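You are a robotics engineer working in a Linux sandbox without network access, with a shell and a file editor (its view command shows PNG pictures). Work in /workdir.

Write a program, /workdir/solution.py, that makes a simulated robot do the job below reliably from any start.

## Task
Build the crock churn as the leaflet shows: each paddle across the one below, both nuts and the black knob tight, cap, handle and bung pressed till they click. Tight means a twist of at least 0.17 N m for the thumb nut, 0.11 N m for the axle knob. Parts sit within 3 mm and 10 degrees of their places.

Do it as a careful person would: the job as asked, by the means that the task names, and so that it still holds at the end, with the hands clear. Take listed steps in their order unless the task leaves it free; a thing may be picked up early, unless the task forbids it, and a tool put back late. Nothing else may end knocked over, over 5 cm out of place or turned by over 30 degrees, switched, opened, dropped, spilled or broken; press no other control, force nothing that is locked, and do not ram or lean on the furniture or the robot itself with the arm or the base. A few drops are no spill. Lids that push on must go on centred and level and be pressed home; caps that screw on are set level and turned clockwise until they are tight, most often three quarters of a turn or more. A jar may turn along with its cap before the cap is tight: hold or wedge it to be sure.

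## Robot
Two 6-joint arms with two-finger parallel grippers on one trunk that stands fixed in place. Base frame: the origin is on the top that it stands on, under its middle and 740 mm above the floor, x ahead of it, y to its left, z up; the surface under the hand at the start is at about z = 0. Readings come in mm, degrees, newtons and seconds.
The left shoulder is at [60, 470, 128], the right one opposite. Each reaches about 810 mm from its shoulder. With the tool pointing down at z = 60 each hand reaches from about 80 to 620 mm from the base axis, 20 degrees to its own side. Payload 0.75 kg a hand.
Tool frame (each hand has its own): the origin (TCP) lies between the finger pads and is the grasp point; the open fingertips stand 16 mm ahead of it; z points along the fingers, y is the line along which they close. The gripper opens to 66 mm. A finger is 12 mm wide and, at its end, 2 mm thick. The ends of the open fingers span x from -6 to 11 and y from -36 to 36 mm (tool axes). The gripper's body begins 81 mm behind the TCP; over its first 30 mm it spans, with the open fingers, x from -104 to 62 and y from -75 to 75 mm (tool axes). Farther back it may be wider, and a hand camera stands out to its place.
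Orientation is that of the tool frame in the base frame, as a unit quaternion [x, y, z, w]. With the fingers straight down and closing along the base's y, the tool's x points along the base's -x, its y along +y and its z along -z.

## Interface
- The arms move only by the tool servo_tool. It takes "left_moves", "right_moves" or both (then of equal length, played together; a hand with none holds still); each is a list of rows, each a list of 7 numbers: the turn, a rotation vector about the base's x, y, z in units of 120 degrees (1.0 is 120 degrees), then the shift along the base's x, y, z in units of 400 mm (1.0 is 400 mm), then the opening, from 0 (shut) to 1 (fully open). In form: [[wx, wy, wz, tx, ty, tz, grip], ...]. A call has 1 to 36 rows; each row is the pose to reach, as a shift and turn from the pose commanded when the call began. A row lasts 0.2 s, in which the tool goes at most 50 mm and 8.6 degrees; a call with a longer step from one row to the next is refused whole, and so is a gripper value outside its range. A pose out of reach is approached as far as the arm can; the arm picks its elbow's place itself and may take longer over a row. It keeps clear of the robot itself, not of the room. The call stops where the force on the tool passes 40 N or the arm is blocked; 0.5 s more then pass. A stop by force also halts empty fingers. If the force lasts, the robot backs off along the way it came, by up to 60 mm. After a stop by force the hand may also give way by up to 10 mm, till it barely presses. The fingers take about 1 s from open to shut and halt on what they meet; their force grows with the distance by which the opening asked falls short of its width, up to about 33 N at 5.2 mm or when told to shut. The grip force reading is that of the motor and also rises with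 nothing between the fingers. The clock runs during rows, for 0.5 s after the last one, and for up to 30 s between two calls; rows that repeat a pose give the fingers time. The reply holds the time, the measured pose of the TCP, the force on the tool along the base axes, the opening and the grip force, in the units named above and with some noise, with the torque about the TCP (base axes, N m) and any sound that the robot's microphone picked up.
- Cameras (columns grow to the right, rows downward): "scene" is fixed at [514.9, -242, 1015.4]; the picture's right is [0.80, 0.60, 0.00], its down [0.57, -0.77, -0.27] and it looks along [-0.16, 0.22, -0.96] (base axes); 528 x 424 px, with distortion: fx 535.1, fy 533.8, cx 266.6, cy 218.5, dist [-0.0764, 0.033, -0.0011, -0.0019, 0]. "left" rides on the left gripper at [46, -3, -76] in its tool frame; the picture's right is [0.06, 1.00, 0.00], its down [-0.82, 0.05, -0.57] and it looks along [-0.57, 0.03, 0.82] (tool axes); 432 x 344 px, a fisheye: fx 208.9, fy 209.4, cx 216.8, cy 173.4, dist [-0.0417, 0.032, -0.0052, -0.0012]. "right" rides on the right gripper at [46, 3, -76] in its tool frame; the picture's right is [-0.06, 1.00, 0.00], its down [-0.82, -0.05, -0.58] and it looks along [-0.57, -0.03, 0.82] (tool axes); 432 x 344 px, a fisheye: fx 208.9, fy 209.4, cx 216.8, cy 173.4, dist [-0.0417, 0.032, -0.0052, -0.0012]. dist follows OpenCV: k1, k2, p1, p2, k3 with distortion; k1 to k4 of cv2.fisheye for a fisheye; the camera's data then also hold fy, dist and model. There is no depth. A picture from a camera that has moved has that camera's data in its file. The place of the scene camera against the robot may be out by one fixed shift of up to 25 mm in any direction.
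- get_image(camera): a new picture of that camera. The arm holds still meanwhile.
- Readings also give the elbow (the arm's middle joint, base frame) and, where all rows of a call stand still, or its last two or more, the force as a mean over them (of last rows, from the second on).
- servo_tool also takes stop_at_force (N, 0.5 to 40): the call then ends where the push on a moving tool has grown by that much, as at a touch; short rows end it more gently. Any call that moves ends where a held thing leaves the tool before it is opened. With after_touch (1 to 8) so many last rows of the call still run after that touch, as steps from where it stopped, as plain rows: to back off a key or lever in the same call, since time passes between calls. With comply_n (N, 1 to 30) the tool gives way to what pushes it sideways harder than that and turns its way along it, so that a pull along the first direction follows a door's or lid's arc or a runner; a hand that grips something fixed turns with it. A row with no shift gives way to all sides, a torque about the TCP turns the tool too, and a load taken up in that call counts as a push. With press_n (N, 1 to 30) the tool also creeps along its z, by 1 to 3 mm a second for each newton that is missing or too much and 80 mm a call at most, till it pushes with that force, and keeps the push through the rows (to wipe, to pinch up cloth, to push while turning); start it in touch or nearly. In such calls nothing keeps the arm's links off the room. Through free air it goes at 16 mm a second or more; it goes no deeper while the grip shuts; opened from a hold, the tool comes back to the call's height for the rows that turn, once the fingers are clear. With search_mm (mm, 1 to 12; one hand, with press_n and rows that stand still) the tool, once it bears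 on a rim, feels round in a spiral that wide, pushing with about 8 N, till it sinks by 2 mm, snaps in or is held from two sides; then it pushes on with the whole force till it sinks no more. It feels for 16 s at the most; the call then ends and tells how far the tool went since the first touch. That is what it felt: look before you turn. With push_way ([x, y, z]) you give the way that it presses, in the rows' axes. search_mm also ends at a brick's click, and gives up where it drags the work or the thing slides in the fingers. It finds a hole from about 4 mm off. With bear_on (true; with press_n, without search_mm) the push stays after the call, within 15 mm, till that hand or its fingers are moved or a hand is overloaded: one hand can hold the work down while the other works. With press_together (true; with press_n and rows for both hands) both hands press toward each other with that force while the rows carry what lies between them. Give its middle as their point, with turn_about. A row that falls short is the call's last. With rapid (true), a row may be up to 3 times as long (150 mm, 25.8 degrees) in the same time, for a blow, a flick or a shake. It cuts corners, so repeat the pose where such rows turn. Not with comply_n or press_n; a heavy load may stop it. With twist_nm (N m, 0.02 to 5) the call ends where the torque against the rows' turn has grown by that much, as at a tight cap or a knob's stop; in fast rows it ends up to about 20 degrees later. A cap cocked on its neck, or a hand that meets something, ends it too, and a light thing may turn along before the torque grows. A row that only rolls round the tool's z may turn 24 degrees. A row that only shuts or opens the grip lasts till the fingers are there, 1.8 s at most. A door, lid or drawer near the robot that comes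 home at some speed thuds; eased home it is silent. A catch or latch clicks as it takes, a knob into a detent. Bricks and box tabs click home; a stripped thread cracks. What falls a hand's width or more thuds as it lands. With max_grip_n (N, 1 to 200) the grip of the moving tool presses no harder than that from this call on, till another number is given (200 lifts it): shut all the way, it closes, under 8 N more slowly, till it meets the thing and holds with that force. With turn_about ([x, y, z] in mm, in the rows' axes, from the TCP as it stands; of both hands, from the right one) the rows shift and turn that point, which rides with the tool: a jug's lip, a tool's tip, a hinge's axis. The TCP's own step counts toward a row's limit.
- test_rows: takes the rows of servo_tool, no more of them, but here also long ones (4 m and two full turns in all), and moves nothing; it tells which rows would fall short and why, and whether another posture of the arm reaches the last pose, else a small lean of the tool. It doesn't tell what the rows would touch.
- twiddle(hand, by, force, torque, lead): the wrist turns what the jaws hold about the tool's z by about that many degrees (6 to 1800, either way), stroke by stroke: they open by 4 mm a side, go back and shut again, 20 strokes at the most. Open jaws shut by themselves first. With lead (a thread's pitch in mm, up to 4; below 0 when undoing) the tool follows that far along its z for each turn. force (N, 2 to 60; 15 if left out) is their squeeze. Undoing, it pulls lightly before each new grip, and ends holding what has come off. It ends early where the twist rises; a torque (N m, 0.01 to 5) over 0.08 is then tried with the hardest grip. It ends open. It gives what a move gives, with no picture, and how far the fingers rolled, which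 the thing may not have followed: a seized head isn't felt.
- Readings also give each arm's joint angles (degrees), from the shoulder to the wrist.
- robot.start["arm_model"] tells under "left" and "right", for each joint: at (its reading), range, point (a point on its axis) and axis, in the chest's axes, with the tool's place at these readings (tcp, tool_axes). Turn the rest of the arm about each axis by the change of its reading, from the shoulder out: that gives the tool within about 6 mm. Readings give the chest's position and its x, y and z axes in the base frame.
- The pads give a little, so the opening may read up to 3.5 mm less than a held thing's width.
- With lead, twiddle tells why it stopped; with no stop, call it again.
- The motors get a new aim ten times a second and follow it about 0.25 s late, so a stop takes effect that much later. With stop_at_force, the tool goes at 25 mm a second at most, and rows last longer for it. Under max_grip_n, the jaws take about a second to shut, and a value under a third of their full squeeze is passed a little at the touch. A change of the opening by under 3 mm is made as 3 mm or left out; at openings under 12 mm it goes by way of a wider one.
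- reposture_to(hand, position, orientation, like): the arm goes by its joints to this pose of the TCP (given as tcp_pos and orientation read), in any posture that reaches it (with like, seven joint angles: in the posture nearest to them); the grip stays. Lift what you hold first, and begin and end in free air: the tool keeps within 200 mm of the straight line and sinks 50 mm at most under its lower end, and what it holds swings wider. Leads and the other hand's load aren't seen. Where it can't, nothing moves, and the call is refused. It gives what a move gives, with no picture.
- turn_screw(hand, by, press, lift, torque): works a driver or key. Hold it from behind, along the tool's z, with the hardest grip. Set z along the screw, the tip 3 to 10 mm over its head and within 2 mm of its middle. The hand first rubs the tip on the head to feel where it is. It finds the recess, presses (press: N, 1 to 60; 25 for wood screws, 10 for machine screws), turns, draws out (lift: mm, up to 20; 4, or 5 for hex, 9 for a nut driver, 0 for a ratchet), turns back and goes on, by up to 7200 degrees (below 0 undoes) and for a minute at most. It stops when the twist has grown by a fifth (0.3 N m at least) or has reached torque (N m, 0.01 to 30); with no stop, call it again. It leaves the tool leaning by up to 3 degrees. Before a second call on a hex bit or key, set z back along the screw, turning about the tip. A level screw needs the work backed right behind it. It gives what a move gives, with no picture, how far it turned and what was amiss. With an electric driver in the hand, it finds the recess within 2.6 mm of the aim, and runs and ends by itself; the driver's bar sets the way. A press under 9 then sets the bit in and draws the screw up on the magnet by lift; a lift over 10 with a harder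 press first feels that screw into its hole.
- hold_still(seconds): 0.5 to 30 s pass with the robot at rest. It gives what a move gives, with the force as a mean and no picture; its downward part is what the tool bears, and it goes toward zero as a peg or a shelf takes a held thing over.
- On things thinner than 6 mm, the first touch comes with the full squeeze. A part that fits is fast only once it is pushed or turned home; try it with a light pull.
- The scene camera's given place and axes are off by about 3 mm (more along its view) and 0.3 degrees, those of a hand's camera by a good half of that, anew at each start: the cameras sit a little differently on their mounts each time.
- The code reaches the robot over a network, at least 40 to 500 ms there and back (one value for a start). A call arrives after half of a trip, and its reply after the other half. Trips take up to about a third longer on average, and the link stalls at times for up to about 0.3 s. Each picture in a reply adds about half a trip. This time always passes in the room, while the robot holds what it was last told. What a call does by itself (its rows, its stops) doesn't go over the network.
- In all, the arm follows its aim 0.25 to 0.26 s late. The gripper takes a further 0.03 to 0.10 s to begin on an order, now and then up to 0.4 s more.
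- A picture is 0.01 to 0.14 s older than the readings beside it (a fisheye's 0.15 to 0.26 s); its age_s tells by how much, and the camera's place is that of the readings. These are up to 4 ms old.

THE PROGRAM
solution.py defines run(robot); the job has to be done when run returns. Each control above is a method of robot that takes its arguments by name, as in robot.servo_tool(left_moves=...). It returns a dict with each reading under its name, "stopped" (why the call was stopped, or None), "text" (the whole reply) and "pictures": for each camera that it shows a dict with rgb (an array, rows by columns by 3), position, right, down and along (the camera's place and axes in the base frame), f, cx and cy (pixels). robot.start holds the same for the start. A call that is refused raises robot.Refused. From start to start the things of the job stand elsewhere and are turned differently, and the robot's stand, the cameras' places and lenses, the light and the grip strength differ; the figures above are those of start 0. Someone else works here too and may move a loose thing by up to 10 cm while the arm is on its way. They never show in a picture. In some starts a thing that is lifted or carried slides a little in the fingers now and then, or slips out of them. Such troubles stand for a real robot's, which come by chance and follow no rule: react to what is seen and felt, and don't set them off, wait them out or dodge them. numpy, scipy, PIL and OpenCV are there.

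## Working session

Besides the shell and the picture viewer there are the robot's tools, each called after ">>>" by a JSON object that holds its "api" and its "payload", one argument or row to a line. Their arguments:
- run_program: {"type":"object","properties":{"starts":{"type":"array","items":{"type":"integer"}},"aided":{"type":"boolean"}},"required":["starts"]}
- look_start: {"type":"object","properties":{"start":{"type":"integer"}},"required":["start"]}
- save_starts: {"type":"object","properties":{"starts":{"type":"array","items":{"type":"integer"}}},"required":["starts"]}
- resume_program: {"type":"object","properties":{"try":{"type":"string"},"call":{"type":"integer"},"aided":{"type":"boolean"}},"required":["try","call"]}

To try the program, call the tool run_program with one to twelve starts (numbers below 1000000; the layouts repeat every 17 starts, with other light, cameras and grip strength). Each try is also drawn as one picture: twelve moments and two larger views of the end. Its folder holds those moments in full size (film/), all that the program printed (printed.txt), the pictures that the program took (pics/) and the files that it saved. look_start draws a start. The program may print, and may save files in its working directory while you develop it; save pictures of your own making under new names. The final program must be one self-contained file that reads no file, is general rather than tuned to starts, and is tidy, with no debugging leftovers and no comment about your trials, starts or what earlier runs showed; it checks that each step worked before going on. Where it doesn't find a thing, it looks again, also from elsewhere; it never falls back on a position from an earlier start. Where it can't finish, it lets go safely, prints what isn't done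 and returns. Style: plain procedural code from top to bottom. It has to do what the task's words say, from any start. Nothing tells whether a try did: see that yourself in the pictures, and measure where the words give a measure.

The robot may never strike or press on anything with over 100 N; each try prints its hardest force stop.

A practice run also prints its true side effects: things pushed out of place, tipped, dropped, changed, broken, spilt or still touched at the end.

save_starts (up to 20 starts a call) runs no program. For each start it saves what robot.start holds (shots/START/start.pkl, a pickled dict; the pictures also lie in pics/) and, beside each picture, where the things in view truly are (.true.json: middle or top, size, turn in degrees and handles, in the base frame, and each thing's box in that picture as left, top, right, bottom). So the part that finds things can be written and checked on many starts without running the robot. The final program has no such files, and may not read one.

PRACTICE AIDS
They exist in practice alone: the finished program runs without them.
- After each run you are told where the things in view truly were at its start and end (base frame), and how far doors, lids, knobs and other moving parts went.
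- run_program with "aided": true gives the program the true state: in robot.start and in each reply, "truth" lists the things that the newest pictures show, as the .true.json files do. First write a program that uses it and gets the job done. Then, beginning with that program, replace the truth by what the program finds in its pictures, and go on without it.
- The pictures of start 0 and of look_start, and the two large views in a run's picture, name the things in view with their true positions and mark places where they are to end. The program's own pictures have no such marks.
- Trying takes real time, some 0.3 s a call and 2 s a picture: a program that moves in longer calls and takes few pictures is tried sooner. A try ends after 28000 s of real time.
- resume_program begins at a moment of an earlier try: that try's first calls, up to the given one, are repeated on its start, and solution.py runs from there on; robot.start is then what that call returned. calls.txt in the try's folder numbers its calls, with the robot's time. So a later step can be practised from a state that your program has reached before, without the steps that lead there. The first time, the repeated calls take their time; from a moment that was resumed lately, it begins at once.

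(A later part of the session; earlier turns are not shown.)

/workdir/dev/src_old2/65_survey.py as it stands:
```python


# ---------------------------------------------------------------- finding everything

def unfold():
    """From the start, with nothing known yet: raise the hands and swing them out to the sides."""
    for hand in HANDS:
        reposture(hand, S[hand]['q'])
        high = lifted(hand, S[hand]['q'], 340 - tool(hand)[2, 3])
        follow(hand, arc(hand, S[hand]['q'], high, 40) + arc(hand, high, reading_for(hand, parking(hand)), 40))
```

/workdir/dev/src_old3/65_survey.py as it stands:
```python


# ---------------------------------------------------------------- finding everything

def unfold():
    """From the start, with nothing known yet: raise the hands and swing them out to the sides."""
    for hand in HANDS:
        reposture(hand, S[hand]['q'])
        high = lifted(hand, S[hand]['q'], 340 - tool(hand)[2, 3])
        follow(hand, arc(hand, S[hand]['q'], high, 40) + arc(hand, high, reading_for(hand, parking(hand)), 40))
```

```bash
cd /workdir; cat src/20_vision.py src/30_shapes.py
```

```text
# ---------------------------------------------------------------- pictures and edge fits

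def pose(p=(0, 0, 0), R=np.eye(3)):
    T = np.eye(4)
    T[:3, :3], T[:3, 3] = R, p
    return T


def flat(x=0., y=0., z=0., yaw=0.):
    return pose((x, y, z), about(2, yaw))


def apply(T, P):
    return np.asarray(P, float) @ T[:3, :3].T + T[:3, 3]


def yaw_of(T):
    return np.arctan2(T[1, 0], T[0, 0])


def nudged(T, d):
    """T shifted by d[:3] and turned by d[3:], both in its own axes."""
    return T @ pose(d[:3], turn(d[3:]))


def apart(A, B):
    """The nudge that takes A to B."""
    D = inv(A) @ B
    return np.r_[D[:3, 3], rotvec(D[:3, :3])]


def camera_pose(pic):
    return pose(pic['position'], Rotation.from_matrix(np.column_stack([pic['right'], pic['down'], pic['along']])).as_matrix())


def pixels(view, X):
    """Pixels of points given in the camera's axes."""
    k, x, y, z = view['dist'], X[..., 0], X[..., 1], X[..., 2]
    if view['model'] == 'fisheye':
        r = np.hypot(x, y) + 1e-9
        t = np.arctan2(r, z)
        t2 = t * t
        s = t * (1 + t2 * (k[0] + t2 * (k[1] + t2 * (k[2] + t2 * k[3])))) / r
        a, b = x * s, y * s
    else:
        x, y = x / z, y / z
        r = x * x + y * y
        s = 1 + r * (k[0] + r * (k[1] + r * k[4]))
        a, b = x * s + 2 * k[2] * x * y + k[3] * (r + 2 * x * x), y * s + k[2] * (r + 2 * y * y) + 2 * k[3] * x * y
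    return np.stack([view['f'] * a + view['cx'], view['fy'] * b + view['cy']], -1)


def sample(image, uv, how=cv2.INTER_LINEAR):
    uv = np.asarray(uv, np.float32)
    if uv.ndim == 2:
        return sample(image, uv[None], how)[0] if len(uv) else np.zeros((0,) + image.shape[2:])
    return cv2.remap(image, uv[..., 0], uv[..., 1], how)


def as_view(pic):
    """A picture with a mask of where the lens shows anything."""
    lit = cv2.blur(pic['rgb'].max(2), (5, 5)) > 6
    v, u = np.indices(lit.shape)
    out = np.hypot(u - pic['cx'], v - pic['cy'])
    clear = (out < np.percentile(out[lit], 99.5) - 4) | (pic['model'] != 'fisheye')
    clear[:4] = clear[-4:] = clear[:, :4] = clear[:, -4:] = False
    return dict(pic, image=pic['rgb'].astype(np.float32), clear=clear.astype(np.uint8))


def finger_lines(gap, side):
    """Corners of a finger's outline as its camera sees it: outer ridge, tip, inner edge."""
    return np.array([(15.7, 17.7, -20), (8.5, 2.3, 16), (8.5, 0, 16), (-1.15, 0, 16), (-18.5, 4.9, -30)]) * (1, side, 1) + (
        0, side * gap / 2, 0)


def hide_fingers(view, mount, gap):
    for side in (-1, 1):
        c = finger_lines(gap, side)
        c = np.vstack([c[0] + (8, side * 70, -12), c[0] + (8, side * 3, -12), c, c[4] + (c[4] - c[3]) * .9])
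        uv = pixels(view, apply(inv(mount), np.vstack([np.linspace(a, b, 6) for a, b in zip(c, c[1:])])))
        far = view['cx'] + side * 400
        uv = np.vstack([(far, uv[0, 1]), uv, (uv[-1, 0], 400), (far, 400)]).round().astype(np.int32)
        cv2.fillPoly(view['clear'], [uv], 0)
        cv2.polylines(view['clear'], [uv], True, 0, 5)


def rod(r, z0, z1, x=0., y=0., bore=0., rims=2):
    return dict(at=np.array([x, y]), r=r, z=(z0, z1), bore=bore, rims=rims)


def block(hx, hy, z0, z1, x=0., y=0.):
    return dict(at=np.array([x, y]), half=np.array([hx, hy]), z=(z0, z1))


def ring(r, z, x=0., y=0.):
    """Edge points of a level circle: place and tangent."""
    a = np.linspace(0, 2 * np.pi, int(8 + 2.2 * r), endpoint=False)
    return np.column_stack([x + r * np.cos(a), y + r * np.sin(a), z + 0 * a, -np.sin(a), np.cos(a), 0 * a])


def stroke(a, b):
    a, b = np.array(a, float), np.array(b, float)
    n = max(1, int(norm(b - a) / 2.6))
    return np.column_stack([a + np.outer((np.arange(n) + .5) / n, b - a), np.tile((b - a) / norm(b - a), (n, 1))])


def frame(hx, hy, z, x=0., y=0.):
    c = [(x + i * hx, y + j * hy, z) for i, j in ((-1, -1), (1, -1), (1, 1), (-1, 1))]
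    return np.vstack([stroke(c[i - 1], c[i]) for i in range(4)])


def shaded(solids, P, eye):
    """Which of the points P the solids hide from the eye."""
    D, out = eye - P + 1e-9, np.zeros(len(P), bool)
    for s in solids:
        ends = (np.array([s['z'][0] + .15, s['z'][1] - .15])[:, None] - P[:, 2]) / D[:, 2]
        t0, t1 = np.maximum(ends.min(0), 0), np.minimum(ends.max(0), 1)
        p, d = P[:, :2] - s['at'], D[:, :2]
        if 'r' in s:
            nearest = np.clip(-(p * d).sum(1) / (d * d).sum(1), t0, t1)
            far = [np.hypot(*(p + t[:, None] * d).T) for t in (nearest, t0, t1)]
            out |= (t0 < t1) & (far[0] < s['r'] - .15) & (np.maximum(far[1], far[2]) > s['bore'] + .15 * (s['bore'] > 0))
        else:
            ends = (np.array([-1, 1])[:, None, None] * (s['half'] - .15) - p) / d
            out |= np.maximum(t0, ends.min(0).max(1)) < np.minimum(t1, ends.max(0).min(1))
    return out


def outline(shape, eye):
    """The edges of a shape that can be seen from the eye, given in the shape's own axes."""
    edges = list(shape.get('marks', []))
    for s in shape['solids']:
        (x, y), (z0, z1) = s['at'], s['z']
        if 'r' in s:
            edges += [ring(s['r'], z, x, y) for z in s['z'][:s['rims']]] + ([ring(s['bore'], z1, x, y)] if s['bore'] else [])
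            d = eye[:2] - s['at']
            sides = [np.arctan2(d[1], d[0]) + i * np.arccos(s['r'] / norm(d)) for i in (-1, 1) if norm(d) > 1.2 * s['r']]
            corners = [s['at'] + s['r'] * np.array([np.cos(a), np.sin(a)]) for a in sides]
        else:
            edges += [frame(*s['half'], z, x, y) for z in s['z']]
            corners = [s['at'] + s['half'] * (i, j) for i in (-1, 1) for j in (-1, 1)]
        edges += [stroke((*c, z0), (*c, z1))[1::2] for c in corners]
    E = np.vstack(edges)
    return E[~shaded(shape['solids'] + shape.get('unseen', []), E[:, :3], eye)]


def seen_edges(view, shape, T, others=()):
    """Edge points of a shape at T (camera axes) that nothing hides, with their pixels and normals in the picture."""
    E = outline(shape, inv(T)[:3, 3])
    for other, U in others:
        E = E[~shaded(other['solids'] + other.get('unseen', []), apply(inv(U) @ T, E[:, :3]), inv(U)[:3, 3])]
    uv = pixels(view, apply(T, E[:, :3]))
    along = pixels(view, apply(T, E[:, :3] + .1 * E[:, 3:])) - uv
    normal = along[:, ::-1] * (1, -1) / (np.linalg.norm(along, axis=1)[:, None] + 1e-12)
    ok = sample(view['clear'], uv, cv2.INTER_NEAREST) > 0
    return E[ok, :3], uv[ok], normal[ok]


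def nearest_edges(view, uv, normal, reach):
    """How far along each normal the picture's edge lies, and how strong it is."""
    s = np.arange(-np.ceil(reach) - 1, np.ceil(reach) + 1.1, .5)
    line = uv[:, None] + s[:, None] * normal[:, None]
    side = .8 * normal[:, None, ::-1] * (1, -1)
    profile = sum(sample(view['image'], line + i * side, cv2.INTER_CUBIC) for i in (-1, 0, 1)) / 3
    g = np.linalg.norm(profile[:, 2:] - profile[:, :-2], axis=2)
    peak = (g[:, 1:-1] >= g[:, :-2]) & (g[:, 1:-1] > g[:, 2:])
    worth = np.where(peak, np.sqrt(g[:, 1:-1]) * np.exp(-.5 * (s[2:-2] / reach) ** 2), 0)
    i, k = worth.argmax(1) + 1, np.arange(len(uv))
    a, b, c = g[k, i - 1], g[k, i], g[k, i + 1]
    return s[i + 1] + .25 * np.clip((a - c) / (a - 2 * b + c - 1e-9), -2, 2), b * (worth.max(1) > 0)


def fit(view, shape, T, spread, others=(), reaches=(4, 3, 2, 1.5, 1.2), prior=None):
    """Fit a shape to the picture from T (camera axes). spread is how far it may be from the prior pose, per
    axis of nudged. Gives the pose, what the picture tells about it, and the share of its edges that were met."""
    prior = T if prior is None else prior
    stiff = np.diag(1 / np.square(spread)) if np.ndim(spread) == 1 else inv(spread)
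    for reach in reaches:
        P, uv, normal = seen_edges(view, shape, T, others)
        if len(P) < 8:
            return T, np.zeros((6, 6)), 0.
        off, strength = nearest_edges(view, uv, normal, reach)
        J = np.column_stack([((pixels(view, apply(nudged(T, d), P)) - uv) * normal).sum(1) / 1e-3 for d in np.eye(6) * 1e-3])
        d, back = np.zeros(6), apart(T, prior)
        for _ in range(6):
            w = np.clip((strength - 5) / 25, 0, 1) / (1 + ((off - J @ d) / (.25 * reach)) ** 2) / .5 ** 2
            told = J.T @ (J * w[:, None])
            d = np.linalg.solve(told + stiff, J.T @ (w * off) + stiff @ back)
        T = nudged(T, d)
    met = np.clip((strength - 5) / 10, 0, 1) * np.exp(-.5 * ((off - J @ d) / .6) ** 2)
    return T, told, float(met.sum() / (len(met) + 5))


def ortho(view, C, centre, half, step):
    """The picture laid on the level plane through centre, and where it is clear. Rows run along y."""
    g = np.arange(-half, half + 1) * step
    X = apply(inv(C), centre + np.stack([*np.meshgrid(g, g), np.zeros((len(g), len(g)))], -1))
    uv = pixels(view, X)
    return sample(view['image'], uv), sample(view['clear'], uv, cv2.INTER_NEAREST) * (X[..., 2] > 0)


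def tiles(T, half, radius):
    """The middles of squares, at most radius from middle to edge, that cover a rectangle round T."""
    return apply(T, [(x, y, 0) for x, y in product(*[np.linspace(-h, h, 2 * int(h / radius) + 3)[1::2] for h in half])])


def search(view, C, shape, guess, radius, yaws, most=3):
    """The likeliest places of an upright shape within radius of the guess, by the run of its edges."""
    eye, centre = C[:3, 3], guess[:3, 3] + shape['face'] * UP
    grain = norm(eye - centre) / view['f']
    step = max(.8 * grain, shape['size'] / 45)
    kernels = []
    for yaw in yaws:
        T = flat(*guess[:3, 3], yaw)
        E = outline(shape, apply(inv(T), eye))
        a, b = [(eye + (P - eye) * (centre[2] - eye[2]) / (P[:, 2:] - eye[2]) - centre)[:, :2] / step
                for P in (apply(T, E[:, :3]), apply(T, E[:, :3] + E[:, 3:]))]
        kernels.append((a.round().astype(int), np.round(np.arctan2(*(b - a).T[::-1]) * 12 / np.pi).astype(int) % 12))
    n, rim = int(radius / step) + 1, max(np.abs(k[0]).max() for k in kernels)
    image, clear = ortho(view, C, centre, n + rim, step)
    gx, gy = [cv2.Sobel(image, cv2.CV_32F, *d) * grain / step / 8 for d in ((1, 0), (0, 1))]
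    c, s = (gy * gy - gx * gx).sum(2), -2 * (gx * gy).sum(2)
    runs = [np.sqrt(np.maximum(c * np.cos(a) + s * np.sin(a) - .5 * np.hypot(c, s), 0) * 2) for a in np.arange(12) * np.pi / 6]
    runs = [np.where(clear, g / (g + 10), .2).astype(np.float32) for g in runs]
    score = np.array([sum(runs[k][rim + y:rim + y + 2 * n + 1, rim + x:rim + x + 2 * n + 1] for (x, y), k in zip(*kernel))
                      / len(kernel[1]) for kernel in kernels])
    best, found = score.max(0), []
    for _ in range(most):
        y, x = np.unravel_index(best.argmax(), best.shape)
        if best[y, x] > 0:
            found.append((float(best[y, x]), flat(*(guess[:3, 3] + step * np.array([x - n, y - n, 0])),
                                                  yaws[score[:, y, x].argmax()])))
        cv2.circle(best, (int(x), int(y)), int(10 / step) + 1, 0, -1)
    return found


# ---------------------------------------------------------------- the things, in mm, each standing on z = 0
# solids and marks give edges, unseen only hides them, bulk is what the hand must keep off; period is the turn after
# which the thing looks the same; width, floor and jaws tell how it is gripped: how wide it is there, how low the
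# fingertips may go, and along which of its directions (degrees) the jaws may close. tint bounds the top's log
# brightness, redness and yellowness against the board's, and the log brightness of its middle against the rest.

ANY = range(0, 360, 15)
BOARD = np.array([368.5, 144])
LUGS = [stroke((s * x0, y0, 84), (s * x1, y1, 84)) for s in (-1, 1)
        for x0, y0, x1, y1 in ((79.7, -9.8, 79.7, 9.8), (60, -9.8, 79.7, -9.8), (60, 9.8, 79.7, 9.8))]
BLADES = [block(16.2, 2.8, 0, 11.6, x) for x in (-27.3, 27.3)]
SHEET = [(-210, -96.3, 3.7), (210, -96.3, 3.7), (210, 55.7, 264.5), (-210, 55.7, 264.5)]
BORED = (-1, -.2, -.3, -9), (1, .25, .7, -.35)
SHAPES = dict(
    crock=dict(solids=[rod(2.2, 84, 104, x) for x in (-70, 70)],
               marks=[ring(58.3, 84), ring(49.8, 84), ring(10.8, 22.5), ring(4, 22.5)] + LUGS,
               unseen=[rod(57.5, 0, 83.5, bore=50.5)] + [block(10, 9.3, 76, 83.5, x) for x in (-69, 69)],
               face=84, size=80, period=180),
    shaft=dict(solids=[rod(8.8, 15, 18), block(5, 5, 18, 96.5), rod(2.7, 98.5, 108)],
               bulk=[rod(9, 0, 18), rod(7.1, 18, 98), rod(2.7, 98, 108)],
               face=55, size=9, top=108, period=90, width=10, floor=76, jaws=(0, 90, 180, 270)),
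    paddle=dict(solids=[rod(12, 0, 12.4)] + BLADES, marks=[frame(5.2, 5.2, 12.4)],
                face=12, size=44, top=12.4, period=180, width=24, floor=0, jaws=np.arange(0, 360, 7.5), beside=BLADES),
    plate=dict(solids=[block(83, 59, 0, 9.7), rod(12.9, 9.7, 21.4, 0, -37.1, 9.25), rod(4.5, 9.7, 31, 0, 45.5), rod(2.1, 31, 40.8, 0, 45.5)],
               marks=[ring(7.65, 9.7), ring(3.55, 9.7, -70), ring(3.55, 9.7, 70)],
               face=10, size=100, top=21.4, period=360, width=26, floor=10, at=(0, -37.1), jaws=[a for a in ANY if 45 <= a % 180 <= 135]),
    nut=dict(solids=[rod(12.1, 2.3, 11.8)], marks=[ring(3.3, 11.8)], tint=BORED,
             face=12, size=12, period=0, width=24.5, top=12, floor=0, jaws=ANY),
    pinion=dict(solids=[], marks=[ring(9.6, 11.6), frame(5.3, 5.3, 11.6)], unseen=[rod(14, 0, 11.5)], bulk=[rod(15, 0, 12)],
                tint=BORED, spins=(0, -15, 15), face=12, size=15, top=12, period=180, width=28, floor=0, jaws=range(0, 360, 36)),
    cap=dict(solids=[rod(8.6, 0, 10, rims=1)], marks=[ring(7.7, 13.7)], unseen=[rod(7.5, 10, 13.5)],
             tint=((-1, .22, -.3, -.2), (.3, 2, .15, .3)), face=13, size=9, top=14, period=0, width=17.5, floor=0, jaws=ANY),
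    wheel=dict(solids=[rod(10.8, 7.8, 21.8, bore=5.45), rod(2.7, 7.8, 20.4, 0, 23.7)], marks=[ring(29.25, 7.8)],
               unseen=[rod(34, 0, 7.7)], bulk=[rod(35, 0, 8), rod(11, 8, 22), rod(3, 8, 21, 0, 23.7)], spins=(0, -10, 10, -20, 20),
               face=8, size=35, top=22, period=360, width=21.6, floor=8, jaws=ANY, beside=[rod(7, 8, 21, 0, 23.7)]),
    knob=dict(solids=[rod(11.9, .5, 11.9)], tint=((-3, -.2, -.3, -.15), (.05, .08, -.02, .2)),
              face=12, size=12, period=0, width=24, top=12, floor=0, jaws=ANY),
    handle=dict(solids=[rod(7.8, 0, 38, rims=1)], marks=[ring(8.3, 48.5)], unseen=[rod(9, 41, 47)], bulk=[rod(9.5, 0, 50)],
                tint=((.05, -.15, -.08, -.15), (.6, .12, .25, .15)), face=25, size=9.5, top=50, period=0, width=18, floor=24, jaws=ANY),
    bung=dict(solids=[rod(7.9, 0, 9.6), rod(11.9, 9.6, 19)], marks=[ring(10, 21)], unseen=[rod(9.8, 19, 20.8)],
              tint=((0, -.07, .02, -.15), (.5, .15, .3, .15)), face=19, size=12, top=21, period=0, width=24, floor=10, jaws=ANY),
    leaflet=dict(solids=[], marks=[stroke(SHEET[i - 1], SHEET[i])[::3] for i in range(4)],
                 bulk=[dict(block(210, 78, 0, 265, 0, -18.5), slope=1.72)], face=100, size=230, period=360),
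    board=dict(solids=[], marks=[frame(*BOARD, 0)[::3]], face=0, size=250, period=180),
    headroom=dict(solids=[block(*BOARD, 0, 110)], size=400),
    socket=dict(solids=[rod(14, 0, 14)], size=14), rack=dict(solids=[block(60, 59, -12, 0)], size=84))
FINGERS = dict(solids=[], marks=[stroke(c[i], c[i + 1]) for c in (finger_lines(66, -1), finger_lines(66, 1)) for i in (0, 2, 3)])
```

```bash
cd /workdir; cat src/40_world.py src/50_plan.py
```

```text
# ---------------------------------------------------------------- where arms, cameras and things truly are
# One Kalman filter holds, for each arm, 6 joint offsets and 3 sags; then 6 errors of the scene camera; then the
# churn's x, y and yaw, and the height of the board.

SLOT = dict(left=0, right=9, scene=18, churn=24)
LOOSE = np.array([4, 4, .3, .003, .003, .12])          # how far a lying thing may be from where it was last seen
FIXED = np.array([.1, .1, .15, .002, .002, .002])
GOOD = .42                                             # share of its edges that a thing must show


def start_filter(start):
    arm = np.radians([.6, .9, .7, 2.5, 2, 3, .9, .7, .7])
    S['x'] = np.r_[np.zeros(27), 10.]
    S['cov'] = np.diag(np.r_[arm, arm, 14, 14, 14, .006, .006, .006, 50, 50, .3, 1.5] ** 2)
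    for hand in HANDS:
        pic = start['pictures'][hand]
        given = inv(pose(*read_pose(start, hand))) @ camera_pose(pic)
        T, _, score = fit(as_view(pic), FINGERS, inv(given), np.array([1.5, 1.5, 2, .002, .002, .002]), reaches=(8, 6, 4, 3, 2, 1.5))
        S[hand].update(mount=inv(T) if score > .6 else given, last_look=S[hand]['q'])


def flex(hand, q, x=None):
    """True joint angles less the read ones."""
    x = (S['x'] if x is None else x)[SLOT[hand]:]
    a, b, c = np.cos([q[1], q[2] - q[1], q[2] - q[1] + q[4]])
    return x[:6] + np.array([0, -x[6] * (.6 * a + .35 * b + .08 * c), x[7] * (.8 * b + .2 * c), 0, x[8] * c, 0])


def tool(hand, q=None, x=None):
    q = S[hand]['q'] if q is None else q
    return pose(*chain(hand, q + flex(hand, q, x))[2:])


def reading_for(hand, T):
    """The joint readings at which the tool truly is at T."""
    q = joints(hand, T[:3, 3], T[:3, :3])
    return q - flex(hand, q - flex(hand, q))


def camera(view, x=None):
    x, name = S['x'] if x is None else x, view['name']
    if name == 'scene':
        return nudged(camera_pose(view), x[SLOT['scene']:SLOT['churn']])
    return tool(name, view['q'], x) @ S[name]['mount']


def base(x=None):
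    x, y, yaw, z = (S['x'] if x is None else x)[SLOT['churn']:]
    return flat(x, y, z, yaw)


def board(x=None):
    return flat(z=base(x)[2, 3])


def loosen(mm):
    """The crock stands loose: allow for its having been pushed so far."""
    i = SLOT['churn'] + np.arange(3)
    S['cov'][i, i] += np.square([mm, mm, mm / 70])


def look(name, reply=None):
    reply = reply or S['robot'].get_image(camera=name)
    view = dict(as_view(reply['pictures'][name]), name=name)
    if name != 'scene':
        arm, i = S[name], SLOT[name] + np.arange(6)
        hide_fingers(view, arm['mount'], arm['gap'] + 1.5 * bool(arm['held']))
        S['cov'][i, i] += (.002 * min(np.abs(arm['q'] - arm['last_look'])[:5].max(), .5) * np.array([.5, .5, .7, 1, 1, 1])) ** 2
        view['q'] = arm['last_look'] = arm['q']
    return view


def part(name, k=0):
    return [t for t in S['things'] if t['name'] == name][k]


def where(thing, x=None):
    """A thing's pose: in a hand, on the churn, or lying on the board."""
    if thing['state'] == 'held':
        return tool(thing['hand'], x=x) @ thing['pose']
    return (base(x) if thing['state'] == 'built' else board(x)) @ thing['pose']


def hiders(view, but):
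    C = inv(camera(view))
    return [(t['shape'], C @ where(t)) for t in S['things'] if t['shape'] is not but['shape'] and t['state'] in ('held', 'built')]


def measure(view, thing, spread, guess=None, learn=True, shape=None, **how):
    """Fit a thing where it is expected, within spread, and let the filter learn from it. Gives its pose and a score."""
    x, P = S['x'], S['cov']
    T0 = inv(camera(view)) @ where(thing)
    J = np.column_stack([apart(T0, inv(camera(view, x + e)) @ where(thing, x + e)) / 1e-5 for e in np.eye(len(x)) * 1e-5])
    cov = J @ P @ J.T + np.diag(np.square(spread))
    T, told, score = fit(view, shape or thing['shape'], T0 if guess is None else inv(camera(view)) @ guess, cov,
                         hiders(view, thing), prior=T0, **how)
    if learn and score > GOOD:
        gain = P @ J.T @ inv(cov)
        S['x'] = x + gain @ apart(T0, T)
        P = P - gain @ (cov - inv(told + inv(cov))) @ gain.T
        S['cov'] = (P + P.T) / 2
    return camera(view) @ T, score


def yaws_near(shape, yaw, span):
    """The turns worth trying for a shape, within span degrees of yaw."""
    span = min(span, shape['period'] / 2)
    return yaw + np.radians(np.linspace(-span, span, 2 * int(span / min(170 / shape['size'], 12)) + 1))


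def see_landmark(view, radius=0):
    """Measure the crock, or the plate once it covers it; where it is not as expected, search ever wider."""
    mark, before, best = S['landmark'], S['cov'].copy(), (0, None, S['cov'])
    for radius, span, slack in ((radius, 8, 0), (14, 10, 8), (110, 45, 50)):
        W = where(mark)
        loosen(slack)
        found = search(view, camera(view), mark['shape'], W, radius, yaws_near(mark['shape'], yaw_of(W), span), 2) if radius else []
        for guess in [None] + [T for _, T in found]:
            score = measure(view, mark, FIXED, guess, learn=False)[1]
            if score > (max(best[0] + .08, .52) if slack else best[0]):
                best = score, guess, S['cov'].copy()
        if best[0] > (.6 if slack else .68):
            break
    S['cov'] = best[2] if best[0] else before
    return measure(view, mark, FIXED, best[1])[1]


def spun(shape):
    """The turns that a thing may have made unnoticed."""
    return [flat(yaw=a) for a in np.radians(shape.get('spins', [0]))]


def see_lying(view, thing, radius, span):
    """Find a lying thing again within radius and span (degrees) of where it was; true if it was found."""
    W, shape, was = where(thing), thing['shape'], thing['pose']
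    tries = []
    for _, T in search(view, camera(view), shape, W, radius, yaws_near(shape, yaw_of(W), span)):
        thing['pose'] = flat(T[0, 3], T[1, 3], was[2, 3], yaw_of(T))
        tries.append((measure(view, thing, LOOSE, learn=False)[1], thing['pose']))
    score, thing['pose'] = max(tries + [(0, was)], key=first)
    if score < GOOD:
        thing['pose'] = was
        return False
    T, score = measure(view, thing, LOOSE)
    thing['pose'] = flat(T[0, 3], T[1, 3], was[2, 3], yaw_of(T))
    thing['score'] = score
    return True


def see_held(view, thing, spread):
    """Measure how a thing sits in the fingers, even if it has slid there. spread is given along the tool's axes."""
    eye = inv(tool(thing['hand'], view['q'])) @ camera(view)

    def tried(G):
        A = np.kron(np.eye(2), G[:3, :3].T)
        A[:3, 3:] = np.cross(G[:3, :3].T @ (PINCH - G[:3, 3]), G[:3, :3]).T
        T, _, score = fit(view, thing['shape'], inv(eye) @ G, A @ np.diag(np.square(spread)) @ A.T, reaches=(6, 4, 3, 2, 1.5, 1.2))
        return score, eye @ T
    score, G = max((tried(thing['pose'] @ U) for U in spun(thing['shape'])), key=first)
    if score < GOOD + .04:
        slides = [pose(PINCH + (x, 0, z), about(1, a)) @ pose(-PINCH) for x, z, a in product((-4, 0, 4), (-4, 0, 5), np.linspace(-.54, .54, 7))]
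        score, G = max((score + .08, G), *(tried(U @ thing['pose']) for U in slides), key=first)
    if score < GOOD:
        raise Trouble('the %s cannot be made out in the fingers' % thing['name'])
    thing['pose'] = G
    return score


def see_built(view, thing, spread):
    """Measure how a part stands in the churn."""
    def tried(U):
        return measure(view, dict(thing, pose=thing['pose'] @ U), spread, learn=False)[::-1]
    score, T = max(map(tried, spun(thing['shape'])), key=first)
    if score < GOOD + .1:
        shifts = [flat(x, y) for x, y in product((-1.7 * spread[0], 0, 1.7 * spread[0]), repeat=2)]
        score, T = max((score, T), *map(tried, shifts), key=first)
    if score > GOOD:
        thing['pose'] = inv(base()) @ T
    return score


# ---------------------------------------------------------------- planning and moving

PINCH = np.array([2.5, 0, 10])                         # where the pads meet a thing, in the tool's axes
TIP = np.array([3.7, 0, 16])                           # the middle of the shut fingertips


def hand_points(gap):
    """Points on the outside of fingers, gripper and camera, in the tool's axes."""
    cuts = np.array([(16, -1.5, 8.5, 2.5), (-20, -15, 16, 18), (-34, -21, 27, 36), (-55, -29, 27, 42)])
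    cuts = np.vstack([np.linspace(a, b, n, endpoint=False) for a, b, n in zip(cuts, cuts[1:], (8, 2, 2))] + [cuts[-1]])
    pts = [(x, s * (gap / 2 + y), z) for z, x0, x1, w in cuts for x in (x0, (x0 + x1) / 2, x1) for y in (1, w) for s in (-1, 1)]
    pts += [(x, y, -81) for x in np.linspace(-104, 62, 9) for y in np.linspace(-1, 1, 7) * (75 if abs(x) < 30 else 42)]
    return np.array(pts + [(x, y, z) for x, z in ((40, -66), (64, -72)) for y in (-22, 0, 22)])


def bulk(shape):
    return shape.get('bulk') or shape['solids'] + shape.get('unseen', [])


def distance(solids, P):
    """How far each of the points P is from the solids."""
    out = []
    for s in solids:
        d = P[:, :2] - s['at']
        if 'r' in s:
            r = np.hypot(*d.T)
            side = np.maximum(r - s['r'], s['bore'] - r if s['bore'] else -99)
        else:
            e = np.abs(d) - s['half']
            side = np.hypot(*np.maximum(e, 0).T) + np.minimum(e.max(1), 0)
        over = P[:, 2] - s['z'][1]
        if 'slope' in s:
            over = np.maximum(over, (P[:, 2] - s['slope'] * (d[:, 1] + s['half'][1])) / np.hypot(1, s['slope']))
        out.append(np.hypot(np.maximum(side, 0), np.maximum(over, 0)) + np.minimum(np.maximum(side, over), 0))
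    return np.min(out, 0)


def obstacles(but=None, near=None):
    """The solids of all that stands about; with near, only those round that pose that rise over it."""
    world = []
    for thing in S['things']:
        if thing['state'] in ('lying', 'built', 'fixed') and thing is not but:
            W, solids = where(thing), bulk(thing['shape'])
            if near is not None:
                close = norm((W - near)[:2, 3]) < 170 + thing['shape']['size']
                solids = [s for s in solids if close and W[2, 3] + s['z'][1] > near[2, 3] + 1]
            world += [(solids, inv(W))] if solids else []
    return world


def room(P, world):
    """The least distance from the points P to the obstacles."""
    return min([distance(solids, apply(U, P)).min() for solids, U in world] + [99])


def body_points(thing):
    pts = []
    for s in bulk(thing['shape']):
        edge = ring(s['r'], s['z'][0], *s['at']) if 'r' in s else frame(*s['half'], s['z'][0], *s['at'])
        pts.append(edge[::4, :3])
    return np.vstack(pts)


def link_room(hand, q):
    """How far the links stay from the leaflet."""
    q = q + flex(hand, q)
    elbow, wrist = chain(hand, q)[:2]
    shoulder, tilt = S[hand]['shoulder'], q[1] + .197
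    knee = shoulder + 300 * np.array([np.cos(tilt) * np.cos(q[0]), np.cos(tilt) * np.sin(q[0]), np.sin(tilt)])
    side = 35 * np.array([-np.sin(q[0]), np.cos(q[0]), 0])
    P = np.vstack([np.linspace(shoulder, knee, 31)[10:] + i * side for i in (-1, 0, 1)] + [np.linspace(elbow, wrist, 16)])
    return distance(bulk(SHAPES['leaflet']), apply(inv(where(part('leaflet'))), P)).min() - 29


def arm_room(hand, q):
    """Like link_room, but below zero also where a joint would be near its end."""
    ends = np.degrees([q[1] - .2, q[2] - .2, q[4] - .2, 2.18 - q[4], 1.9 - abs(q[3]), 2.95 - abs(q[5])]).min()
    return ends if ends < 0 else link_room(hand, q)


def guarded(hand, path):
    """The path, unless it would take the arm into the leaflet."""
    if min(link_room(hand, q) for q in path) < min(-2, link_room(hand, S[hand]['q']) - 2):
        raise Trouble('the %s arm cannot get there past the leaflet' % hand)
    return path


def can_reach(hand, T):
    q = joints(hand, T[:3, 3], T[:3, :3])
    return arm_room(hand, q) > 0


def raised(T, dz):
    return flat(z=dz) @ T


def grasp(shape, jaws, lean):
    """A thing's pose in the tool's axes, with the jaws closing along jaws and the fingers leaning about that line."""
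    drop = (16 - PINCH[2]) * np.cos(lean) + (8.5 - PINCH[0]) * abs(np.sin(lean))
    R = pointing(jaws - np.pi / 2, lean)
    return inv(pose(np.r_[shape.get('at', (0, 0)), shape['floor'] + 2 + drop] - R @ PINCH, R))


def go(hand, T, step=40, **how):
    return follow(hand, guarded(hand, line(hand, S[hand]['q'], reading_for(hand, T), step)), **how)


def heading(hand, P):
    return np.arctan2(*(P - S[hand]['shoulder'])[1::-1])


def pointing(toward, lean):
    """The tool's axes with the fingers down and leaning out that way, its camera on the near side."""
    return about(2, toward) @ about(1, np.pi - lean)


def lifted_clear(hand, T, height=0, points=TIP[None]):
    """T raised till all the points are over the height; leaned and drawn in as far as the arm needs for that."""
    toward = np.r_[(T[:3, 3] - S[hand]['shoulder'])[:2], 0]
    toward /= norm(toward)
    for lean in np.radians([0, 6, 12, 18, 24, 30]):
        U = pose(T[:3, 3], turn(lean * np.cross(toward, UP)) @ T[:3, :3])
        U = raised(U, max(0, height - apply(U, points)[:, 2].min()))
        if can_reach(hand, U):
            break
    return U


def rise(hand, height, step=10):
    go(hand, lifted_clear(hand, raised(tool(hand), height)), step, learn=False)


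def travel(hand, T, grip=None):
    """Take the hand to T over everything that stands in between."""
    arm, world, T = S[hand], obstacles(), lifted_clear(hand, T)
    points = hand_points(arm['gap'] if grip is None else max(arm['gap'], 66 * grip))
    if arm['held']:
        points = np.vstack([points, apply(arm['held']['pose'], body_points(arm['held']))])
    now = tool(hand)
    need = min(18, room(apply(now, points), world) - 2, room(apply(T, points), world) - 2)
    spare = min(16, arm_room(hand, arm['q']), arm_room(hand, reading_for(hand, T))) - 1
    for height in range(0, 260, 20):
        q0, q1 = [reading_for(hand, lifted_clear(hand, U, height, points)) for U in (now, T)]
        across = arc(hand, q0, q1, 40)
        P = np.vstack([apply(tool(hand, q), points) for q in across])
        if (room(P, world) > max(need, min(18, height / 6)) and min(arm_room(hand, q) for q in across) > spare
                and P[:, 2].min() > min(board()[2, 3] + 15, apply(T, points)[:, 2].min() - 1)):
            break
    end = reading_for(hand, T)
    path = across if np.abs(q0 - arm['q']).max() < .01 else line(hand, arm['q'], q0, 30) + across
    if np.abs(end - q1).max() > .01:
        path = path + line(hand, q1, end, 25)
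    if arm['lost']:
        if np.abs(q0 - arm['q']).max() > .01:
            follow(hand, line(hand, arm['q'], q0, 30))
        reposture(hand, arm['q'])
        return travel(hand, T, grip)
    if fell_short(follow(hand, guarded(hand, path), grip=grip)):
        raise Trouble('the %s arm was stopped on its way' % hand)
    if norm((tool(hand) - T)[:3, 3]) > 14:
        reposture(hand, end)


def resting(hand):
    """The readings at which a dip will leave the joints."""
    arm = S[hand]
    return arm['q'].copy() if arm['rest'] is None else arm['aim'] + arm['rest']


def wrist_for(hand, T, point):
    """Readings that put a point of the tool where T has it, with azimuth and bend left as they stand."""
    q, free = resting(hand), [1, 3, 4, 5]

    def miss(q):
        U = tool(hand, q)
        return np.r_[apply(U, point) - apply(T, point), 50 * rotvec(U[:3, :3] @ T[:3, :3].T)[2]]
    for _ in range(3):
        J = np.column_stack([(miss(q + e) - miss(q)) / 1e-5 for e in np.eye(6)[free] * 1e-5])
        q[free] -= np.linalg.solve(J.T @ J + np.eye(4), J.T @ miss(q))
    return q


def lifted(hand, q, height):
    """q with the whole arm swung up about the shoulder by that height."""
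    return q + np.eye(6)[1] * height / norm((chain(hand, q)[2] - S[hand]['shoulder'])[:2])


def dip(hand, T, point, height=0., step=3, free=True):
    """Swing the arm about its shoulder till a point of the tool is so high over its place in T. The other joints
    shake loose meanwhile and come to rest at steady offsets from their aims, so this is the finest move there is."""
    arm = S[hand]
    rest, goal, end = arm['rest'], wrist_for(hand, T, point), arm['q'].copy()
    end[1] = lifted(hand, goal, height)[1]
    reply = follow(hand, arc(hand, arm['q'], end, step), learn=free, shift=(goal - resting(hand)) * (0, 0, 0, 1, 1, 1))
    if not arm['lost']:
        now = arm['q'] - arm['aim']
        arm['rest'] = rest if not free else now if rest is None else .4 * rest + .6 * now
    return reply


def settle(hand, T, point, height, step=10):
    """Stand so high over T that a dip ends there, with the last millimetres left to the wrist."""
    arm = S[hand]
    for _ in range(3):
        goal = lifted(hand, reading_for(hand, T), height + 8)
        if arm['rest'] is None:
            follow(hand, guarded(hand, line(hand, arm['q'], goal, step)))
        elif norm(apart(tool(hand, wrist_for(hand, T, point)), T)[3:]) > np.radians(1.2):
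            back = lifted(hand, goal, 8) - (np.sign(goal[0] - arm['q'][0]) * .012, 0, .015, 0, 0, 0)
            follow(hand, [back] * 2 + arc(hand, back, goal, 6))
        else:
            return
        dip(hand, T, point, height)


def lower(hand, T):
    """Dip till the pads are at T, and again where the arm has stuck short of it."""
    for _ in range(3):
        dip(hand, T, PINCH, step=5)
        if (tool(hand) - T)[2, 3] < 1.8:
            return


def set_jaws(hand, gap, **how):
    send(hand, [S[hand]['aim']], [min(gap / 66, 1.)], **how)


def parking(hand):
    return pose(S[hand]['shoulder'] * (1, 1.05, 0) + (310, 0, 300), about(1, np.pi))


def park(hand):
    if norm((tool(hand) - parking(hand))[:3, 3]) > 40:
        travel(hand, parking(hand))
```

```bash
cd /workdir; cat src/60_grasp.py src/65_survey.py
```

```text
# ---------------------------------------------------------------- choosing a grasp, taking up and setting down

SLIP = np.array([2, .4, 2, .03, .08, .08])             # how far a thing may sit from where the fingers were set on it


def leans_to(most, step=6):
    return np.radians([0] + [s * a for a in range(step, most + 1, step) for s in (1, -1)])


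def pose_cost(hand, T, points, world, lift):
    """What it costs to have the tool at T and to lift it from there; inf where that cannot be."""
    qs = [joints(hand, T[:3, 3] + dz * UP, T[:3, :3]) for dz in (0, lift)]
    spare = min(arm_room(hand, q) for q in qs)
    clear = room(apply(T, points), world) if spare > 0 else 0
    if clear < 2:
        return np.inf
    return np.degrees(np.arccos(min(-T[2, 2], 1))) + 40 / min(clear, 12) + 300 / min(spare + 2, 26) + 2 * qs[0][5] ** 2 + max(0, 45 - np.degrees(qs[0][2])) ** 2 / 25


def jaws_free(shape, G, gap):
    """How far the fingers stay from the other parts of the thing that they grip."""
    return distance(shape['beside'], apply(inv(G), hand_points(gap)[:60])).min() if 'beside' in shape else 99


def grasp_costs(hand, thing, W, gap, lift, leans, falls=(0,), shove=False):
    """What each grasp of a thing at W costs, by jaws and lean, and how far above W the hand has to stay.
    With shove, the closing fingers may turn the thing."""
    shape = thing['shape']
    world, points = obstacles(thing, W), hand_points(gap)
    costs = np.full((len(shape['jaws']), len(leans)), np.inf)
    stays = np.zeros(costs.shape)
    for i, j in np.ndindex(costs.shape):
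        G = grasp(shape, np.radians(shape['jaws'][i]), leans[j])
        T = W @ inv(G)
        if not can_reach(hand, raised(T, falls[-1])) or apply(inv(G), points)[:, 2].min() < shape['floor'] + 1:
            continue
        free = jaws_free(shape, G, gap if shove else shape['width'])
        for fall in falls if free > (2 if shove else .3) else ():
            costs[i, j] = pose_cost(hand, raised(T, fall), points, world, lift - fall) + fall / 4 + 12 / (2 + min(free, 6))
            stays[i, j] = fall
            if np.isfinite(costs[i, j]):
                break
    return costs, stays


def plan_direct(thing, W, job):
    """The best hand and grasp for taking a thing from W straight to its seat."""
    shape, ways, leans = thing['shape'], [dict(cost=np.inf)], leans_to(job['lean'])
    jaws = np.array(shape['jaws'])
    turns = jaws[None] - jaws[:, None]
    for hand in HANDS:
        if hand not in job['costs']:
            job['costs'][hand] = grasp_costs(hand, thing, seat(job), shape['width'] + 8, job['clear'] + 22, leans, job['falls'])
        put, stays = job['costs'][hand]
        if np.isfinite(put.min()):
            take = grasp_costs(hand, thing, W, shape['width'] + 18, 45, leans)[0]
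            total = take[:, None] + put[None] + np.where(turns % (shape['period'] or 1), np.inf, 0)[..., None]
            i, k, j = np.unravel_index(total.argmin(), total.shape)
            ways.append(dict(cost=total[i, k, j], hand=hand, grasp=grasp(shape, np.radians(jaws[i]), leans[j]),
                             gap=shape['width'] + 18, turn=np.radians(turns[i, k]), fall=stays[k, j]))
    return min(ways, key=lambda way: way['cost'])


def free_spots(thing, job, hand):
    """Places on the board, or on the plate while that lies there, from which a thing is easily brought to its seat."""
    grid = tiles(where(part('board')), BOARD - max(thing['shape']['size'], 35), 5)
    free = np.min([distance(solids, apply(U, grid)) for solids, U in obstacles(thing)], 0) - thing['shape']['size']
    far = {h: np.linalg.norm(grid - S[h]['shoulder'], axis=1) for h in HANDS}
    nearest = np.min([far[h] + 999 * np.isinf(job['costs'][h][0].min()) for h in HANDS], 0)
    spots = []
    for k in np.argsort(np.maximum(nearest, 500) + np.maximum(far[hand], 540) - np.minimum(free, 40)):
        if free[k] > 15 and len(spots) < 6 and all(norm(grid[k] - p) > 25 for p in spots):
            spots.append(grid[k])
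    plate = part('plate')
    return spots + [apply(where(plate), (x, 0, 10)) for x in (-48, 48) if plate['state'] == 'lying' and plate is not thing]


def plan_spot(thing, job, hand, G):
    """Where to set down a thing that is held as G, so that it can be taken up well; and what that costs."""
    shape, points, puts = thing['shape'], hand_points(thing['shape']['width'] + 14), []
    for p in free_spots(thing, job, hand):
        world, here = obstacles(thing, pose(p)), []
        for yaw in np.radians(ANY):
            spot = flat(*p, yaw)
            if room(apply(spot, body_points(thing)), world) > 12:
                here.append((pose_cost(hand, spot @ inv(G), points, world, 45), spot))
        puts += sorted(here, key=first)[:3 if shape['period'] else 1]
    puts = [(cost / 3 + plan_direct(thing, spot, job)['cost'], spot) for cost, spot in puts if np.isfinite(cost)]
    return min(puts + [(np.inf, None)], key=first)


def turned_free(shape, G):
    """A grasp after the closing fingers have turned the thing till they are clear of its other parts."""
    turns = sorted(np.radians(range(-60, 61, 3)), key=abs)
    return next((G @ flat(yaw=a) for a in turns if jaws_free(shape, G @ flat(yaw=a), shape['width']) > 0), G)


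def plan_relay(thing, job):
    """The easiest grasp of a thing by any hand, however it leans, for moving it to a better spot."""
    shape, ways, leans = thing['shape'], [dict(cost=np.inf)], leans_to(54, 3)
    gap = 66 if 'beside' in shape else shape['width'] + 22
    for hand in HANDS:
        take = grasp_costs(hand, thing, where(thing), gap, 45, leans, shove=True)[0]
        i, j = np.unravel_index(take.argmin(), take.shape)
        if np.isfinite(take[i, j]):
            G = grasp(shape, np.radians(shape['jaws'][i]), leans[j])
            cost, spot = plan_spot(thing, job, hand, turned_free(shape, G))
            ways.append(dict(cost=take[i, j] + cost, hand=hand, grasp=G, gap=gap, spot=spot))
    return min(ways, key=lambda way: way['cost'])


def use(hand):
    """Get the other arm out of the way."""
    park(HANDS[1 - HANDS.index(hand)])


def look_at(P, hands=HANDS, least=150):
    """Take a picture of the place P with a hand's camera, from as near as is safe."""
    ways, world, points = [], obstacles(), hand_points(66)
    for hand, swing, lean, rise in product(hands, np.radians(range(-90, 91, 30)), np.radians([0, 15, 30]), (0, 30, 60, 100)):
        R = pointing(heading(hand, P) + swing, lean)
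        sight, eye = R @ (-.34, 0, .94), R @ S[hand]['mount'][:3, 3]
        T = pose(P - eye + sight * (max(least, P[2] + 50) + rise + eye[2] - P[2]) / sight[2], R)
        if can_reach(hand, T) and room(apply(T, points), world) > 15:
            far = np.abs(reading_for(hand, T) - S[hand]['q']).max()
            ways.append((pose_cost(hand, T, points, world, 0) + rise / 3 + 5 * far, hand, T))
    if not ways:
        raise Trouble('no hand can look there')
    _, hand, T = min(ways, key=first)
    use(hand)
    travel(hand, T, grip=1.)
    return dict(look(hand), place=P)


def find_again(thing, hand, radius, span):
    if not see_lying(look(hand), thing, radius, span):
        raise Trouble('the %s is not where it was' % thing['name'])


def take_up(thing, way):
    hand, shape, G = way['hand'], thing['shape'], way['grasp']
    arm, clear = S[hand], shape['top'] + 3 - shape['floor']
    use(hand)
    travel(hand, raised(where(thing) @ inv(G), max(45, clear + 15)), grip=way['gap'] / 66)
    find_again(thing, hand, 25, 20)
    settle(hand, where(thing) @ inv(G), PINCH, clear, 15)
    find_again(thing, hand, 6, 6)
    T = where(thing) @ inv(G)
    settle(hand, T, PINCH, clear)
    lower(hand, T)
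    G = inv(tool(hand)) @ where(thing)
    set_jaws(hand, 0)
    if abs(arm['gap'] + 1.5 - shape['width']) > 4:
        raise Trouble('the fingers missed the %s' % thing['name'])
    G[1, 3] -= apply(G, np.r_[shape.get('at', (0, 0)), shape['floor'] + 8])[1]
    thing.update(state='held', hand=hand, pose=turned_free(shape, G))
    arm['held'] = thing
    go(hand, lifted_clear(hand, raised(T, 30)), 10)
    see_held(look(hand), thing, SLIP)


def let_go(thing, state, W, gap):
    hand = thing['hand']
    set_jaws(hand, gap)
    S[hand]['held'] = None
    thing.update(state=state, pose=inv(base() if state == 'built' else board()) @ W)


def set_down(thing, spot):
    hand = thing['hand']
    travel(hand, raised(spot, 25) @ inv(thing['pose']))
    see_held(look(hand), thing, SLIP)
    go(hand, raised(spot, 4) @ inv(thing['pose']), 10)
    go(hand, raised(spot, -3) @ inv(thing['pose']), 3, learn=False)
    W = where(thing)
    let_go(thing, 'lying', flat(W[0, 3], W[1, 3], spot[2, 3], yaw_of(W)), thing['shape']['width'] + 14)
    rise(hand, 40, 12)


# ---------------------------------------------------------------- finding everything

SURE = .5                                              # the score from which a thing counts as found


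def new_thing(name, T, state='lying'):
    return dict(name=name, shape=SHAPES[name], pose=T, state=state)


def upright(T, z):
    return flat(T[0, 3], T[1, 3], z, yaw_of(T))


def unfold():
    """From the start, with nothing known yet: raise the hands and swing them out to the sides."""
    for hand in HANDS:
        reposture(hand, S[hand]['q'])
        high = lifted(hand, S[hand]['q'], 340 - tool(hand)[2, 3])
        follow(hand, arc(hand, S[hand]['q'], high, 40) + arc(hand, high, reading_for(hand, parking(hand)), 40))


def likeliest(view, shape, W, half, span, most):
    """The best matches of an upright shape in a rectangle round W, turned by up to span degrees from it."""
    C, yaws = camera(view), yaws_near(shape, yaw_of(W), span)
    radius = min(max(norm((C - W)[:3, 3]) / (20 if shape['face'] > 22 else 9), 30), max(half))
    found = [match for P in tiles(W, half, radius / 1.2) for match in search(view, C, shape, flat(*P), radius, yaws)]
    best = []
    for _, T in sorted(found, key=first, reverse=True):
        if len(best) < most and all(norm((T - U)[:3, 3]) > 6 for U in best):
            best.append(T)
    return best


def find_crock(view):
    def tried(T):
        S['x'][SLOT['churn']:][:3] = T[0, 3], T[1, 3], yaw_of(T)
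        return measure(view, part('crock'), FIXED, learn=False)[1]
    tried(max(likeliest(view, SHAPES['crock'], board() @ flat(380), (260, 330), 90, 6), key=tried, default=base()))
    return measure(view, part('crock'), FIXED)[1] > SURE


def find_fixture(view, thing, guesses, half, span):
    """Find the board or the leaflet near one of the guesses; true if it was found."""
    def tried(T):
        return measure(view, dict(thing, pose=inv(board()) @ T), np.array([20, 20, .3, .002, .002, .05]), learn=False)[::-1]
    found = [tried(T) for W in guesses for T in likeliest(view, thing['shape'], W, half, span, 8)]
    score, T = max(found + [(SURE, None)], key=first)
    if score > SURE:
        thing['pose'] = upright(T, thing['pose'][2, 3])
    return score > SURE


def find_ground(view):
    """Find the crock, the board under it and the leaflet beside it, which tells the churn's back from its front."""
    if not (find_crock(view) and find_fixture(view, part('board'), [base()], (120, 120), 12)):
        return False
    sides = [base() @ flat(yaw=a) @ flat(0, 240, -10) for a in (0, np.pi)]
    facing = [W for W in sides if (inv(W) @ camera(view))[:3, 3] @ (0, -.87, .5) > 300]
    if not find_fixture(view, part('leaflet'), facing, (130, 70), 14):
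        return False
    S['x'][SLOT['churn'] + 2] += np.pi * (abs(wrap(yaw_of(where(part('leaflet'))) - yaw_of(base()))) > np.pi / 2)
    return True


def get_bearings(start):
    """Find the ground plan in the scene camera, then bring that and both hands to terms on the crock."""
    S['things'] = [new_thing('crock', flat(), 'built'), new_thing('board', flat(), 'fixed'), new_thing('leaflet', flat(z=-10), 'fixed')]
    S['landmark'] = part('crock')
    unfold()
    for reply in (None, start):
        start_filter(start)
        view = look('scene', reply)
        if find_ground(view):
            break
    else:
        raise Trouble('the crock and the leaflet cannot be found')
    for hand in sorted(HANDS, key=lambda hand: -norm(S[hand]['shoulder'] - where(part('leaflet'))[:3, 3])):
        fixtures = [(thing, inv(camera(view)) @ where(thing)) for thing in (part('board'), part('leaflet'))]
        see_churn(look_over(apply(base(), 84 * UP), [hand]), 25)
        see_landmark(view)
        for thing, T in fixtures:
            find_fixture(view, thing, [upright(camera(view) @ T, where(thing)[2, 3])], (25, 25), 2)


def look_over(P, hands=HANDS):
    """Look at a place, keeping over anything that may stand on the board."""
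    S['things'].append(new_thing('headroom', part('board')['pose'], 'fixed'))
    try:
        return look_at(P, hands)
    finally:
        S['things'].pop()


def off_tint(view, shape, T):
    """By how much the colours of a thing's top, at T in the camera's axes, miss those of its kind."""
    if 'tint' not in shape:
        return 0
    if 'ground' not in view:
        uv = pixels(view, apply(inv(camera(view)), tiles(where(part('board')), BOARD - 10, 6)))
        view['ground'] = np.median(sample(view['image'], uv[sample(view['clear'], uv, cv2.INTER_NEAREST) > 0]), 0)
    P = np.vstack([shape['top'] * UP, ring(.55 * shape['size'], shape['top'])[:, :3]])
    top = np.log((sample(view['image'], pixels(view, apply(T, P))) + 8) / (view['ground'] + 8))
    r, g, b = np.median(top[1:], 0)
    tint = np.array([(r + g + b) / 3, r - g, g - b, top[0].mean() - (r + g + b) / 3])
    return min(2 * np.abs(tint - np.clip(tint, *shape['tint'])).sum(), .4)


def judged(views, name, W):
    """A thing supposed at W, scored and placed by the three views that show that place best."""
    thing, shape = new_thing(name, inv(board()) @ W), SHAPES[name]

    def worth(view):
        T = inv(camera(view)) @ W
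        seen = len(seen_edges(view, shape, T, hiders(view, thing))[0]) / len(outline(shape, inv(T)[:3, 3]))
        return (view['f'] / norm(T[:3, 3])) ** 2 * max(seen - .6, 1e-6) * (T[2, 3] > 0)
    marks = []
    for weight, view in sorted(((worth(view), view) for view in views), key=first, reverse=True)[:3]:
        C = camera(view)
        for _, U in search(view, C, shape, W, 14, yaws_near(shape, yaw_of(W), 6), 1):
            T, _, score = fit(view, shape, inv(C) @ U, LOOSE + (0, 0, 2, .01, .01, 0), hiders(view, thing))
            marks.append((weight, score - off_tint(view, shape, T), C @ T))
    score = sum(weight * score for weight, score, _ in marks) / (sum(map(first, marks)) + 1e-3)
    return dict(thing, score=score, pose=upright(marks[0][2] if marks else W, thing['pose'][2, 3]))


def stands_free(thing):
    """Whether a thing could stand there: outside the crock, in nothing else, and not in the air."""
    W, world = where(thing), [(solids, U) for solids, U in obstacles() if solids is not SHAPES['socket']['solids']]
    P = apply(W, np.vstack([body_points(thing), (0, 0, 0)]) * (.8, .8, 0))
    if thing['pose'][2, 3] > 15:
        return room(P + 4 * UP, world) > -1 and room(P[-1:] - 4 * UP, world) < 0
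    return room(P + 4 * UP, world) > -1 and norm((W - base())[:2, 3]) > 60


def proposals(view, name, count):
    """Where a view suggests things of a kind: on the board, and on the plate or, for that itself, on its rack."""
    W = where(part('board'))
    areas = [(W, BOARD + 30)] if view['name'] == 'scene' else [(upright(pose(view['place']), W[2, 3]), (130, 130))]
    if name == 'plate':
        areas += [(raised(W, 12), half) for W, half in areas]
    else:
        areas += [(raised(where(t), 10), (80, 56)) for t in S['things'] if t['name'] == 'plate']
    return [T for W, half in areas for T in likeliest(view, SHAPES[name], W, half, 180, count + (4 if view['name'] == 'scene' else 1))]


def take_stock(views, wanted):
    """Find the wanted things, the large ones first. The scene camera proposes, and where that fails the hands do."""
    def missing(name):
        return wanted.count(name) - sum(t['name'] == name and t['state'] == 'lying' for t in S['things'])
    S['things'] = [t for t in S['things'] if t['state'] != 'lying']
    for kinds in (['plate'], ['wheel'], ['paddle'], ['shaft'], [name for name in SHAPES if 'tint' in SHAPES[name]]):
        found = []
        for sources, enough in ((views[:1], SURE + .12), (views[1:], SURE - .04)):
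            found += [judged(views, name, W) for name in kinds if missing(name)
                      for view in sources for W in proposals(view, name, missing(name))]
            for thing in sorted(found, key=lambda t: -t['score']):
                if thing['score'] > enough and missing(thing['name']) and stands_free(thing):
                    S['things'].append(thing)
    return [name for name in set(wanted) if missing(name)]
```

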